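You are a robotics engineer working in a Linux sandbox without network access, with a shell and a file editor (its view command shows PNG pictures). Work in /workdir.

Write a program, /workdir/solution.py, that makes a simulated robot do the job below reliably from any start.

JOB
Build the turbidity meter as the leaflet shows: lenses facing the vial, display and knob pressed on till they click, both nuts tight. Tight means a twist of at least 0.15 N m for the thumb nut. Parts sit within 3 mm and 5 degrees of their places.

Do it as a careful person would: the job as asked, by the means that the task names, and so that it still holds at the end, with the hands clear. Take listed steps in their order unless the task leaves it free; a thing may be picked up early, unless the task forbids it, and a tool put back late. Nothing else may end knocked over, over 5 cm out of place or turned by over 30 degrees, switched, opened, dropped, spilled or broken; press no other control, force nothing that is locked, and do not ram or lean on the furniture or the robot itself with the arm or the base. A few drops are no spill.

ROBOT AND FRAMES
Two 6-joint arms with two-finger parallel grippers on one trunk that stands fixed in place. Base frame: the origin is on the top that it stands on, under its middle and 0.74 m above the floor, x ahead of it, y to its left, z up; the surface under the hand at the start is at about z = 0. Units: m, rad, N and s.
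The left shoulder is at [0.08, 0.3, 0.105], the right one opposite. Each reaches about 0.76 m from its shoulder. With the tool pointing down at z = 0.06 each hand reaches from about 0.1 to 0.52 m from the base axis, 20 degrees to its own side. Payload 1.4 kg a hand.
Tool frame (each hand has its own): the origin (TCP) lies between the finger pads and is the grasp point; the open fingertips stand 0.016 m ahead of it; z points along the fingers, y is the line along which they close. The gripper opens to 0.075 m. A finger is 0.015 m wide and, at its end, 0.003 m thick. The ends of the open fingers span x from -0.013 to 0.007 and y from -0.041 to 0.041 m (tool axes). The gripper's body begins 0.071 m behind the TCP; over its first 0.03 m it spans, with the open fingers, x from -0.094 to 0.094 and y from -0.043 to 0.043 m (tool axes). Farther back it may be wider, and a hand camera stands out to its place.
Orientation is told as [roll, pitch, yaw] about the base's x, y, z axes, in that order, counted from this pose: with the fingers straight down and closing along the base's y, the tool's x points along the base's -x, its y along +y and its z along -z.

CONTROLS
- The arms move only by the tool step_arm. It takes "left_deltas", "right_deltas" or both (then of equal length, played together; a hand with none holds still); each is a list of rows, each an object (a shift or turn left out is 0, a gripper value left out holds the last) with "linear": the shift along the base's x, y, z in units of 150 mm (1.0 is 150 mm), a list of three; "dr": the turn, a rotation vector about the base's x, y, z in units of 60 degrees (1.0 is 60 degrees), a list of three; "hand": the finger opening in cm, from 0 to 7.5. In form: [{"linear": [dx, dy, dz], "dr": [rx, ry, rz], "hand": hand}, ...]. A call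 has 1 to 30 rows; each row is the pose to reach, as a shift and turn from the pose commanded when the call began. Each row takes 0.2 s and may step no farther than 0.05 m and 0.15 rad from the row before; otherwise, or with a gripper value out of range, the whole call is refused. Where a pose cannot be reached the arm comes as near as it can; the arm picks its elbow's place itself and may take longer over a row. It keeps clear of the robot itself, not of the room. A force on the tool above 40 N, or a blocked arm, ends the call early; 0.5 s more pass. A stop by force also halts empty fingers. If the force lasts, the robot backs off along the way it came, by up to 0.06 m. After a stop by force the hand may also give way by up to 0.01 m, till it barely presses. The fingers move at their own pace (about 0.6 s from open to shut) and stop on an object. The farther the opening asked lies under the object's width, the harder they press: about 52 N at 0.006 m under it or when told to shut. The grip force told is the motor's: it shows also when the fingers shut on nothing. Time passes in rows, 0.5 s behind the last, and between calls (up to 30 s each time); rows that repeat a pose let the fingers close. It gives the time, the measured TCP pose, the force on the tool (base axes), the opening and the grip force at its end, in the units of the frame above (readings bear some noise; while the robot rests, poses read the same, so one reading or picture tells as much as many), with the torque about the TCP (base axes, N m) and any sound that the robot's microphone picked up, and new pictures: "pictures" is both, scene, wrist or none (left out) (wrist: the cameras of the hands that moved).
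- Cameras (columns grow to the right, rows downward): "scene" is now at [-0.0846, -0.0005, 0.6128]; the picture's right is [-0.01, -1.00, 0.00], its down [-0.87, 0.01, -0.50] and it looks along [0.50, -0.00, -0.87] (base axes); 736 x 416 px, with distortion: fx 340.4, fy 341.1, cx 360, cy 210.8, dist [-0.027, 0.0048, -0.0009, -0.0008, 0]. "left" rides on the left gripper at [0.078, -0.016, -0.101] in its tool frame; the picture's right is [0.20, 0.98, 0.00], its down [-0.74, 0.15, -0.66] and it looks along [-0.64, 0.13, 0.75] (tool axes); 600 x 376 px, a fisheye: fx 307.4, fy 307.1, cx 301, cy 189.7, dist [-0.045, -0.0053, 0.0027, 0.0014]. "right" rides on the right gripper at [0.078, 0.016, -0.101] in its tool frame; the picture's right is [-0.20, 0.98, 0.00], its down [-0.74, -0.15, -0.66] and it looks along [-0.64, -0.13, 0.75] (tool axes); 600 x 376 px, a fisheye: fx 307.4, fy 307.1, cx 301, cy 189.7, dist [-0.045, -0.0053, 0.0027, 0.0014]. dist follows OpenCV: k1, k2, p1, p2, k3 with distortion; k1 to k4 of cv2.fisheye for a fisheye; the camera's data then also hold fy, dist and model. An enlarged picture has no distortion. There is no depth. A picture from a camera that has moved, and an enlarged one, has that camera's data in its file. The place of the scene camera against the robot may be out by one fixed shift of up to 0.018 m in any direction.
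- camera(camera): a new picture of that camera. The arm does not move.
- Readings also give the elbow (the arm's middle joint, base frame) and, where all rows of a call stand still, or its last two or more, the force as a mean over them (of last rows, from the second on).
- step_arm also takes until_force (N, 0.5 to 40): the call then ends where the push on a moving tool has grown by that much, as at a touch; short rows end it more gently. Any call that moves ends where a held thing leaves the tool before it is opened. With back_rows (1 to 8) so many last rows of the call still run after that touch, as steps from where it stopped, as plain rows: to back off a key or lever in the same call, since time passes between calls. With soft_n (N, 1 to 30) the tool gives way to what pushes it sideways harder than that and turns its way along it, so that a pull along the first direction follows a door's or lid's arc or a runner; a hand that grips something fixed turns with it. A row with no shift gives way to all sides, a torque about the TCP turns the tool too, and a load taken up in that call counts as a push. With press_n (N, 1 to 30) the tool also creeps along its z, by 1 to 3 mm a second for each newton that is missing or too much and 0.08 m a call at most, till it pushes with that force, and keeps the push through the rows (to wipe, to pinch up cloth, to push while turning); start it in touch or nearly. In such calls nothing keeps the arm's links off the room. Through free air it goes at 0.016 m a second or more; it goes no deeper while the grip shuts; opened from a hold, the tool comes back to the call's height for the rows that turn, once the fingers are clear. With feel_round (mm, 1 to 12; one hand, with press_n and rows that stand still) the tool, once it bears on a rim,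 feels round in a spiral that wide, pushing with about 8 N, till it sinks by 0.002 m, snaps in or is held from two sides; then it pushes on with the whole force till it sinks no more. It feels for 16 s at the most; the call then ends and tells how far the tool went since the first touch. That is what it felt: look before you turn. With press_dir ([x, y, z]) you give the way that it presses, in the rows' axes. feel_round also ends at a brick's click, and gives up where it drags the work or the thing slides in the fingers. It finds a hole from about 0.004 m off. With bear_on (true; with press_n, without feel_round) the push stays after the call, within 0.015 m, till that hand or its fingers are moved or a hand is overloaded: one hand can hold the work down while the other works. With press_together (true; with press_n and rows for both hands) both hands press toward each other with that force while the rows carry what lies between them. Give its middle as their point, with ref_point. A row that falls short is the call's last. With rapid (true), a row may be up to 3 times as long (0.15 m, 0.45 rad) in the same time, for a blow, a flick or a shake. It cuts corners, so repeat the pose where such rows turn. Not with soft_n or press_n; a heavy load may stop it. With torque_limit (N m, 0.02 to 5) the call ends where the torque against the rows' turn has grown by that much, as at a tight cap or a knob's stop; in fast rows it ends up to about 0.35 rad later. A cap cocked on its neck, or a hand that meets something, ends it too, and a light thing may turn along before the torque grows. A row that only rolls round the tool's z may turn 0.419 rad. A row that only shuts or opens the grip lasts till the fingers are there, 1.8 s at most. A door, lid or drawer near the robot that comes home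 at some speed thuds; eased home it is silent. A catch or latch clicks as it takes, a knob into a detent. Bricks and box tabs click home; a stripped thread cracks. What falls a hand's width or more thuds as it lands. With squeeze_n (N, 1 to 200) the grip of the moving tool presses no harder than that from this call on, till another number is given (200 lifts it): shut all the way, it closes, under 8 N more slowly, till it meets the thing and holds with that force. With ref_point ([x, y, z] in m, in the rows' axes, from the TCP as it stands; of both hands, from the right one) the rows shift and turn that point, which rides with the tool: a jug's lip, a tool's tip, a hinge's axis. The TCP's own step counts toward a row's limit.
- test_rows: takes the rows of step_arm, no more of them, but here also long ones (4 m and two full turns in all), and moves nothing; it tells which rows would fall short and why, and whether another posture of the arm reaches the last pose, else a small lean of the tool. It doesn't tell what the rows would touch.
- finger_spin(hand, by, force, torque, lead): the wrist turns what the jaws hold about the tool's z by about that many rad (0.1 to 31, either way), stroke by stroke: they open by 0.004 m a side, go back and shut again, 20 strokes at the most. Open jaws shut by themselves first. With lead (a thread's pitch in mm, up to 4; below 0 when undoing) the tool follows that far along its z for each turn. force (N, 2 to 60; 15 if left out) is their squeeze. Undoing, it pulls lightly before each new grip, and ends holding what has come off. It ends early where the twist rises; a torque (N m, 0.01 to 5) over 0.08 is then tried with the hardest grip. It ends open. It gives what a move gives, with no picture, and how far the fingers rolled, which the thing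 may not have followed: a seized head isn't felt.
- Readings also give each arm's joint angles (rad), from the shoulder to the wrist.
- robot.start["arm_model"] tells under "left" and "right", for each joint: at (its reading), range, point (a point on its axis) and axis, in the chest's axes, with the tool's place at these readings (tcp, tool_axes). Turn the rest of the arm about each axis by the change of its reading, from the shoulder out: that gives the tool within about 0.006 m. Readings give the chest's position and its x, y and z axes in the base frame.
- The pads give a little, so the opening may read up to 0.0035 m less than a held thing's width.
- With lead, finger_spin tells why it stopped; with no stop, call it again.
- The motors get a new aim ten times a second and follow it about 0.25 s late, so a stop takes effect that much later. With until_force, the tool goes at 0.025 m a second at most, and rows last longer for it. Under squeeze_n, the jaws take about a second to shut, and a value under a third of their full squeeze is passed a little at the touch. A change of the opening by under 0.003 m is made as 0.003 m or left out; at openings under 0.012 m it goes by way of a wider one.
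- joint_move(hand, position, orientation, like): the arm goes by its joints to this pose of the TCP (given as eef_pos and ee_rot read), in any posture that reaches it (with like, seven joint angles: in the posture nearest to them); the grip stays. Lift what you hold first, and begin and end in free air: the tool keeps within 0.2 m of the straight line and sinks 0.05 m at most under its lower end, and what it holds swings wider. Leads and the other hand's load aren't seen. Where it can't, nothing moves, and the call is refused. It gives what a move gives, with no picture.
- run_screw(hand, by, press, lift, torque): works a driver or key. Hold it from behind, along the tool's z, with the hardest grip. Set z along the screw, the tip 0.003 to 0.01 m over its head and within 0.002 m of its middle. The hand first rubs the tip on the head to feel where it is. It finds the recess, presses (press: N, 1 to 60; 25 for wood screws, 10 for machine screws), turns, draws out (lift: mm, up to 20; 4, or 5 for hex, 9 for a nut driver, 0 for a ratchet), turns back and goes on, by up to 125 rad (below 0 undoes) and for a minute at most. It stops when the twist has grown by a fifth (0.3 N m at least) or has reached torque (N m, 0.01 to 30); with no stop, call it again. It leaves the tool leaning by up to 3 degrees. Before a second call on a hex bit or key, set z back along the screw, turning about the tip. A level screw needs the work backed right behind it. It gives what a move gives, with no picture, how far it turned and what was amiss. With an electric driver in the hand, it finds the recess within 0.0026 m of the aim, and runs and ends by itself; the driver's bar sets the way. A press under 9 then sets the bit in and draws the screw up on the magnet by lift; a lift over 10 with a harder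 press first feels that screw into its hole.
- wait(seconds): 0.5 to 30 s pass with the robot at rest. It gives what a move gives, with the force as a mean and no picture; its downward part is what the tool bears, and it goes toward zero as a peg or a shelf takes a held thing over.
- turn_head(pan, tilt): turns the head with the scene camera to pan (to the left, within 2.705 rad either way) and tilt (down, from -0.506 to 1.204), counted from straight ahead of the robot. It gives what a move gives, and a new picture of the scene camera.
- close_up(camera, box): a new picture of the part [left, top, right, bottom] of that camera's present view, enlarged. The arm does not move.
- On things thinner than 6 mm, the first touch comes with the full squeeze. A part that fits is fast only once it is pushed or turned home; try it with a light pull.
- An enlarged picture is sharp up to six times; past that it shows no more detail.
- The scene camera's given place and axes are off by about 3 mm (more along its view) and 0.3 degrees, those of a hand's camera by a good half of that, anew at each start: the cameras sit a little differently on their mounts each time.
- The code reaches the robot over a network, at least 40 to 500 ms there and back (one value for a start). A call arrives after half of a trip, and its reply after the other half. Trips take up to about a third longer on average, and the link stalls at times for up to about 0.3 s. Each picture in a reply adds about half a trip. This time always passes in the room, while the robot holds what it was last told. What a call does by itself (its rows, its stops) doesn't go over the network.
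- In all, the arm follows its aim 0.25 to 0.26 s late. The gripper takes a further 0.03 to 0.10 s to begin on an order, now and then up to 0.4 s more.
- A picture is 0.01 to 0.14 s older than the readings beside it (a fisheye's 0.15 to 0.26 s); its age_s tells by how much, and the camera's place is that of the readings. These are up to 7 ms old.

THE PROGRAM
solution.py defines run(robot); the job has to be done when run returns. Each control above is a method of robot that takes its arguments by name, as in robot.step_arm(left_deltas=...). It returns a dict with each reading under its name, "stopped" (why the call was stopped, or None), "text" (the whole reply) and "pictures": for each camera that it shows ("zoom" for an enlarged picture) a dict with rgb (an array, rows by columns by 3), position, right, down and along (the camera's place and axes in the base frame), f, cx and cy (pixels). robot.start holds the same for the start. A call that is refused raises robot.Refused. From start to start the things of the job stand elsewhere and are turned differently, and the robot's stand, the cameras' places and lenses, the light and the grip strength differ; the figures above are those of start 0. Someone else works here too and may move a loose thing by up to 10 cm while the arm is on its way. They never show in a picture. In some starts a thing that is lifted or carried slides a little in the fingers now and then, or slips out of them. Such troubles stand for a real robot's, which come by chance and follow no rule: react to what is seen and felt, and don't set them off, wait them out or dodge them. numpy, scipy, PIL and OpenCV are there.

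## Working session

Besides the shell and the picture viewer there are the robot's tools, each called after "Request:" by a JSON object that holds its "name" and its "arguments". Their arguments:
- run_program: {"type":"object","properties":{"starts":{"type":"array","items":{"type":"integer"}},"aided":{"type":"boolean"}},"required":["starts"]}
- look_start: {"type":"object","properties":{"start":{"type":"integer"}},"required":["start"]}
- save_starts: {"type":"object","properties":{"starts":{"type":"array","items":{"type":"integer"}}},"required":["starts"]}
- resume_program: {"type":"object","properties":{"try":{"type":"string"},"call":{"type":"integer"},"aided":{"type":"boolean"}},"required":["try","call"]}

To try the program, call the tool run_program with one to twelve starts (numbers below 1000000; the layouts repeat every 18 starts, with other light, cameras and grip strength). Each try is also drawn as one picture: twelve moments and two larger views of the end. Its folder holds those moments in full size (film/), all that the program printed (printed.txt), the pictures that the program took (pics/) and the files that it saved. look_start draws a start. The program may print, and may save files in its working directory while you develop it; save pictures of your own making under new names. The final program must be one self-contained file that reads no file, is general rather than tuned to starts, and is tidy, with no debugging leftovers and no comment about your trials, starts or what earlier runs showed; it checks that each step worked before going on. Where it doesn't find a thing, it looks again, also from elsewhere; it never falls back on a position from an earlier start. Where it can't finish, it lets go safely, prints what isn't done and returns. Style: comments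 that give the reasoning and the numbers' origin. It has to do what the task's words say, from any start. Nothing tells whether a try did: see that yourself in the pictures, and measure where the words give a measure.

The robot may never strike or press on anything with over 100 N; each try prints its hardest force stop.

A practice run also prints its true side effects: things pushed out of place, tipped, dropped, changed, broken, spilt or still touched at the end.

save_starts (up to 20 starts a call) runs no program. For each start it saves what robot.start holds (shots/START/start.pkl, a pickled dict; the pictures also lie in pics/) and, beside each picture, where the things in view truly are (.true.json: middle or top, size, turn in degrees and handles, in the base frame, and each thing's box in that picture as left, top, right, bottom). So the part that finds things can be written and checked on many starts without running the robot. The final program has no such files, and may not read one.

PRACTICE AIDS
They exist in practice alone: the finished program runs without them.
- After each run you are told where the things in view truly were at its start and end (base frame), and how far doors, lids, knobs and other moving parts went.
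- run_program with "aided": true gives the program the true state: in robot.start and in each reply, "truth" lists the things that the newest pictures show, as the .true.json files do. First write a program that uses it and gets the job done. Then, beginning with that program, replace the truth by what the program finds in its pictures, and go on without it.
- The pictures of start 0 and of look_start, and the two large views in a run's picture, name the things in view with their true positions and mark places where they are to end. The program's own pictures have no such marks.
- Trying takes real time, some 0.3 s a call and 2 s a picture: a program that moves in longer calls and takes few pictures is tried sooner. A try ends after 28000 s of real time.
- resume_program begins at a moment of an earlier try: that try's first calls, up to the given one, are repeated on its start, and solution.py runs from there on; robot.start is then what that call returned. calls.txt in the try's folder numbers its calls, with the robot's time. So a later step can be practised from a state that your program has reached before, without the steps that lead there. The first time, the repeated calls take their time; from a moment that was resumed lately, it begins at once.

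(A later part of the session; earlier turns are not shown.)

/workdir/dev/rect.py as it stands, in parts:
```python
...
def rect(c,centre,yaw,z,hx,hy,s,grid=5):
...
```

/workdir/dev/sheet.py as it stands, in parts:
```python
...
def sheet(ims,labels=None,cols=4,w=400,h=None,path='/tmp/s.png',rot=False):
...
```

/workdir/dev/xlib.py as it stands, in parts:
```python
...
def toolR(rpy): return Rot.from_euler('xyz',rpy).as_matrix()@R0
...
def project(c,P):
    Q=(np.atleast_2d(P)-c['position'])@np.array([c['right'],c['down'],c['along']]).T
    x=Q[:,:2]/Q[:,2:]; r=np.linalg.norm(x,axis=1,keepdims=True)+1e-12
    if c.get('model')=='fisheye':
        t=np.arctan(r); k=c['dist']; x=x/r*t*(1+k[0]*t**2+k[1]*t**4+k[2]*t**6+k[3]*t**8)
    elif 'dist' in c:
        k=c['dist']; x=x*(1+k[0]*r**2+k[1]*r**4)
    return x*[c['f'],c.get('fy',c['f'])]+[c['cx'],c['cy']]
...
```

```bash
cd /workdir && head -14 runs/006_start3/log.txt | cut -c1-150; python3 - <<'EOF'
import sys; sys.path.insert(0,'/workdir/dev')
from rect import *
L=pickle.load(open('/workdir/runs/006_start3/log.pkl','rb'))
print([(i,l[0][0],l[1]['rgb'].shape[:2],l[1]['f']) for i,l in enumerate(L[:22])])
ims=[]
for l in L:
    if l[0][0]=='grip':
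        p=np.array(l[2]['left_eef_pos']);R=toolR(l[2]['left_ee_rot'])
        a=R[:,1] if l[0][1]==0 else R[:,0]
        s=2.2; us=np.arange(-110,110,1/s); vs=np.arange(-190,30,1/s); U,V=np.meshgrid(us,vs)
        u=project(l[1],(p+(U.reshape(-1,1)*a+V.reshape(-1,1)*R[:,2])/1000)).reshape(*U.shape,2).astype(np.float32)
        im=cv2.remap(l[1]['rgb'],u[...,0],u[...,1],cv2.INTER_LINEAR); im=(255*(im/255.)**0.6).astype(np.uint8); o=im.copy()
        for g in range(-200,200,20):
            cv2.line(o,(int((g+110)*s),0),(int((g+110)*s),9999),(0,255,255) if g else (255,0,0),1)
            cv2.line(o,(0,int((g+190)*s)),(9999,int((g+190)*s)),(0,255,255) if g else (255,0,0),1)
        ims.append(cv2.addWeighted(im,0.75,o,0.25,0))
sheet(ims,cols=3,w=484)
EOF
```

```text
 t 4.4 [0.0292, 0.5453, 0.1968] [0.0, -0.344, 1.698] F [0.4, 0.7, 0.8] T [-0.02, 0.01, 0.01] w 0.075 0.0 None
 t 8.8 [0.0301, -0.5468, 0.1982] [-0.001, -0.349, -1.698] F [0.0, 0.6, -0.7] T [-0.01, 0.0, 0.04] w 0.075 0.0 None
0 [-0.59807068 -0.20722364  2.64936943 -1.05652602 -0.83780655  2.51105397]
 t 21.1 [0.3765, 0.0822, 0.2645] [-1.498, 0.543, 0.634] F [-1.0, 0.7, 0.0] T [-0.02, -0.02, 0.06] w 0.075 0.0 None
 t 23.2 [0.3752, 0.0819, 0.2646] [-1.499, 0.542, 0.625] F [-0.3, 0.2, 0.5] T [0.01, 0.03, 0.0] w 0.0248 0.0 None
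 t 25.2 [0.375, 0.0814, 0.2643] [-1.501, 0.541, 0.625] F [0.0, 0.0, 1.0] T [-0.03, 0.05, 0.02] w 0.0076 0.0 None
1 [-0.57106671 -0.37040631  2.48437666 -0.73411011 -0.86433459  0.94791604]
 t 31.0 [0.2486, -0.0007, 0.2794] [-1.744, -0.763, 0.239] F [-0.3, 0.3, -0.4] T [0.01, -0.01, 0.03] w 0.075 0.0 None
 t 33.1 [0.2482, -0.0007, 0.2795] [-1.742, -0.761, 0.238] F [0.4, 0.7, -0.2] T [0.02, 0.01, 0.01] w 0.0253 0.2 None
 t 35.1 [0.2483, -0.0006, 0.2795] [-1.742, -0.761, 0.239] F [0.1, 0.9, 0.3] T [0.02, -0.02, 0.01] w 0.0086 0.0 None
2 [-0.80558247 -0.43727475  2.77274248 -0.91809392 -0.63321514 -2.24840871]
 t 43.7 [0.2598, 0.0001, 0.2801] [1.733, 0.578, -2.925] F [0.6, -0.5, 0.7] T [-0.01, 0.03, -0.01] w 0.075 0.0 None
 t 45.9 [0.2597, 0.0003, 0.2805] [1.733, 0.578, -2.925] F [0.2, 0.4, 0.1] T [0.01, 0.02, 0.02] w 0.0248 0.1 None
 t 48.2 [0.2597, 0.0003, 0.2805] [1.735, 0.58, -2.925] F [-0.2, 0.4, -0.3] T [0.03, 0.01, 0.02] w 0.0076 0.1 None
[(0, 'all', (416, 736), 341.7), (1, 'meter chassis', (416, 736), 2216.4), (2, 'meter chassis', (416, 736), 2219.4), (3, 'meter chassis', (416, 736), 2213.4), (4, 'optics block', (416, 736), 2360.4), (5, 'lamp card', (416, 736), 2785.3), (6, 'beam sensor card', (416, 736), 2408.0), (7, 'scatter sensor card', (416, 736), 2673.8), (8, 'main board', (416, 736), 2411.5), (9, 'battery pack', (416, 736), 2771.4), (10, 'meter cover', (416, 736), 2436.1), (11, 'meter cover', (416, 736), 2528.2), (12, 'meter cover', (416, 736), 2579.0), (13, 'measuring vial', (416, 736), 2539.8), (14, 'light hood', (416, 736), 2827.7), (15, 'display module', (416, 736), 2682.5), (16, 'thumb nut', (416, 736), 2498.0), (17, 'thumb nut', (416, 736), 2837.3), (18, 'reading knob', (416, 736), 2789.9), (19, 'grip', (416, 736), 773.0), (20, 'grip', (416, 736), 773.0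), (21, 'grip', (416, 736), 773.0)]
```

View /tmp/s.png

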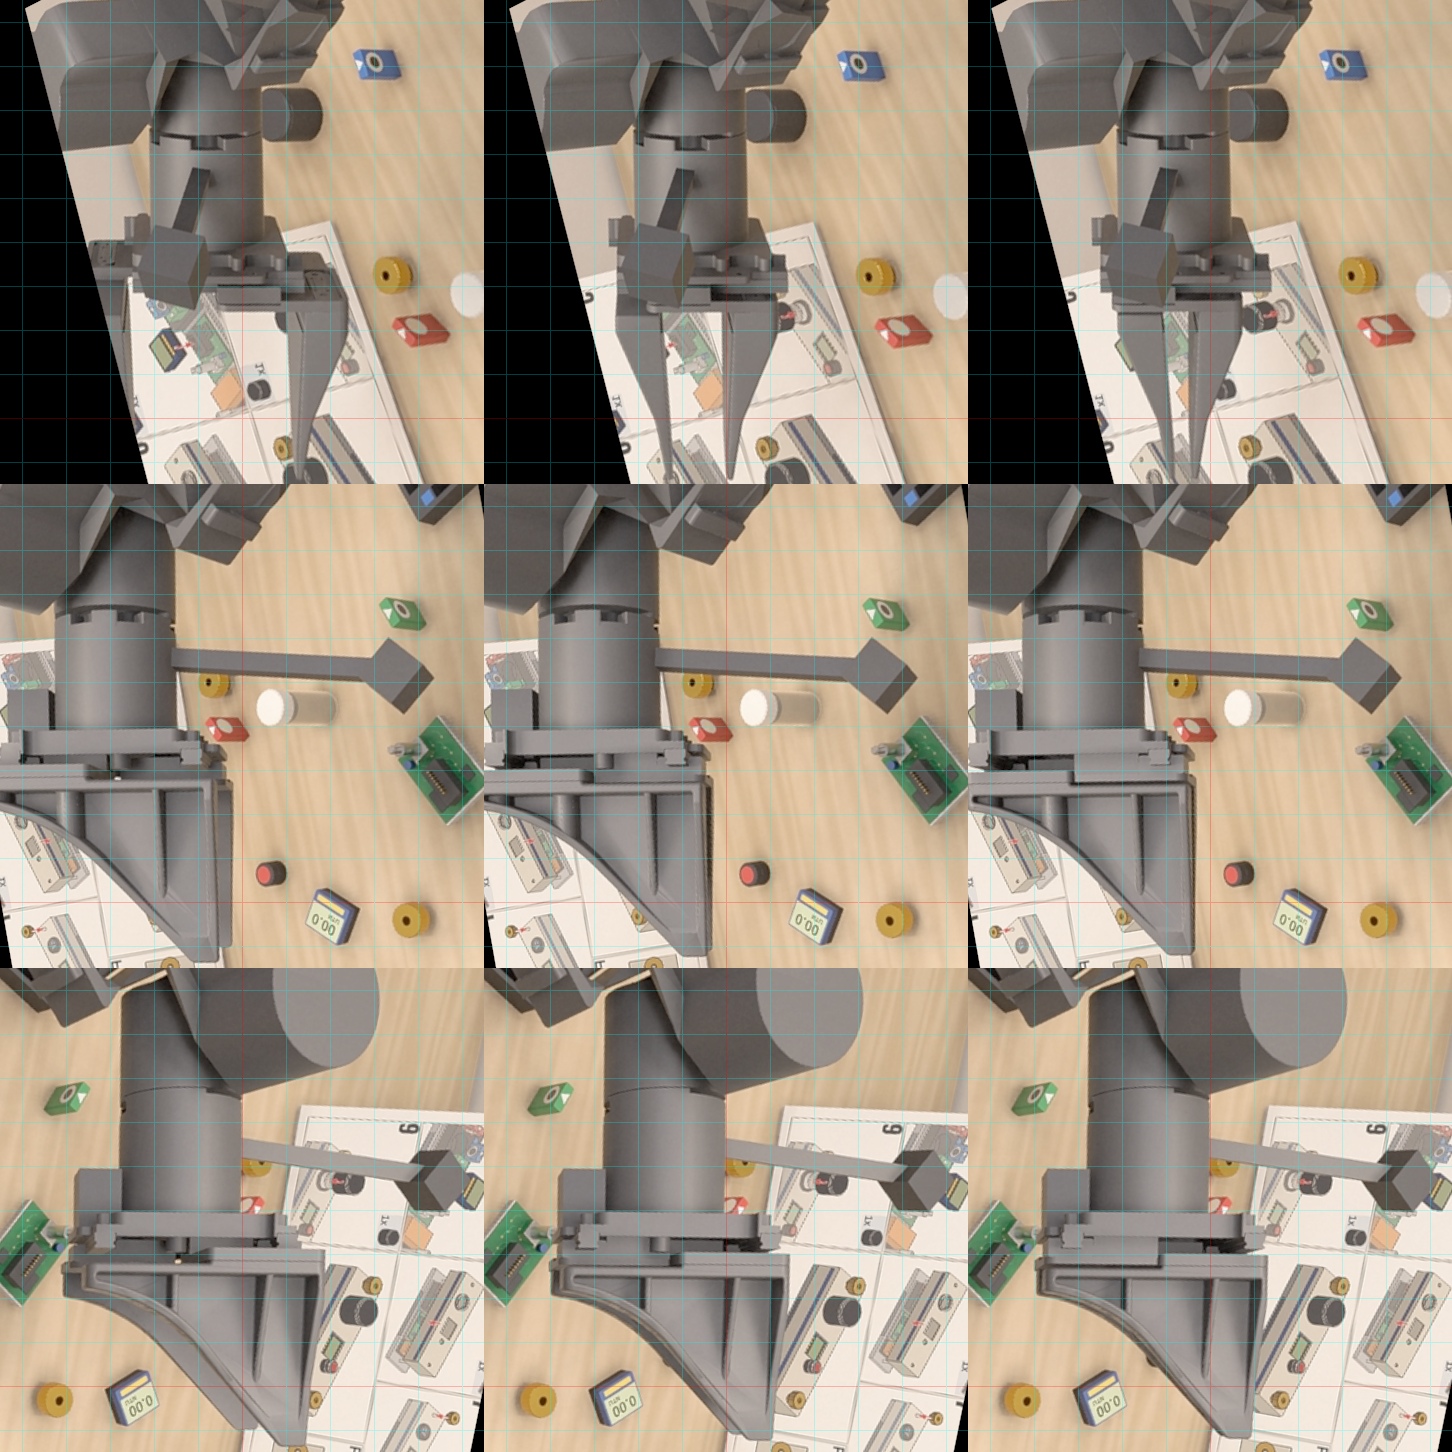

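```bash
cd /workdir && python3 - <<'EOF'
import sys; sys.path.insert(0,'/workdir/dev')
from rect import *
L=pickle.load(open('/workdir/runs/006_start3/log.pkl','rb'))
T={t['name']:t for t in json.load(open('/workdir/shots/3/pics/000_scene.true.json'))['things']}
ims=[]
for ii,z in (((1,3),11),((10,12),42)):
    t=T[L[ii[0]][0][0]]
    a,b=[rect(L[i][1],t['centre'],np.radians(t['yaw']),z,115,45,7,grid=10) for i in ii]
    a[:,805:]=b[:,805:]; ims.append(a)
cv2.imwrite('/tmp/s.png',np.vstack(ims)[...,::-1])
L5=pickle.load(open('/workdir/runs/005_start3/log.pkl','rb'))
sheet([L5[1][1]['rgb'][:300,:300],L5[3][1]['rgb'][:300,300:],L5[33][1]['rgb'][150:500,150:500]],cols=3,w=540,rot=True,path='/tmp/s2.png')
EOF
```

```text
(no output)
```

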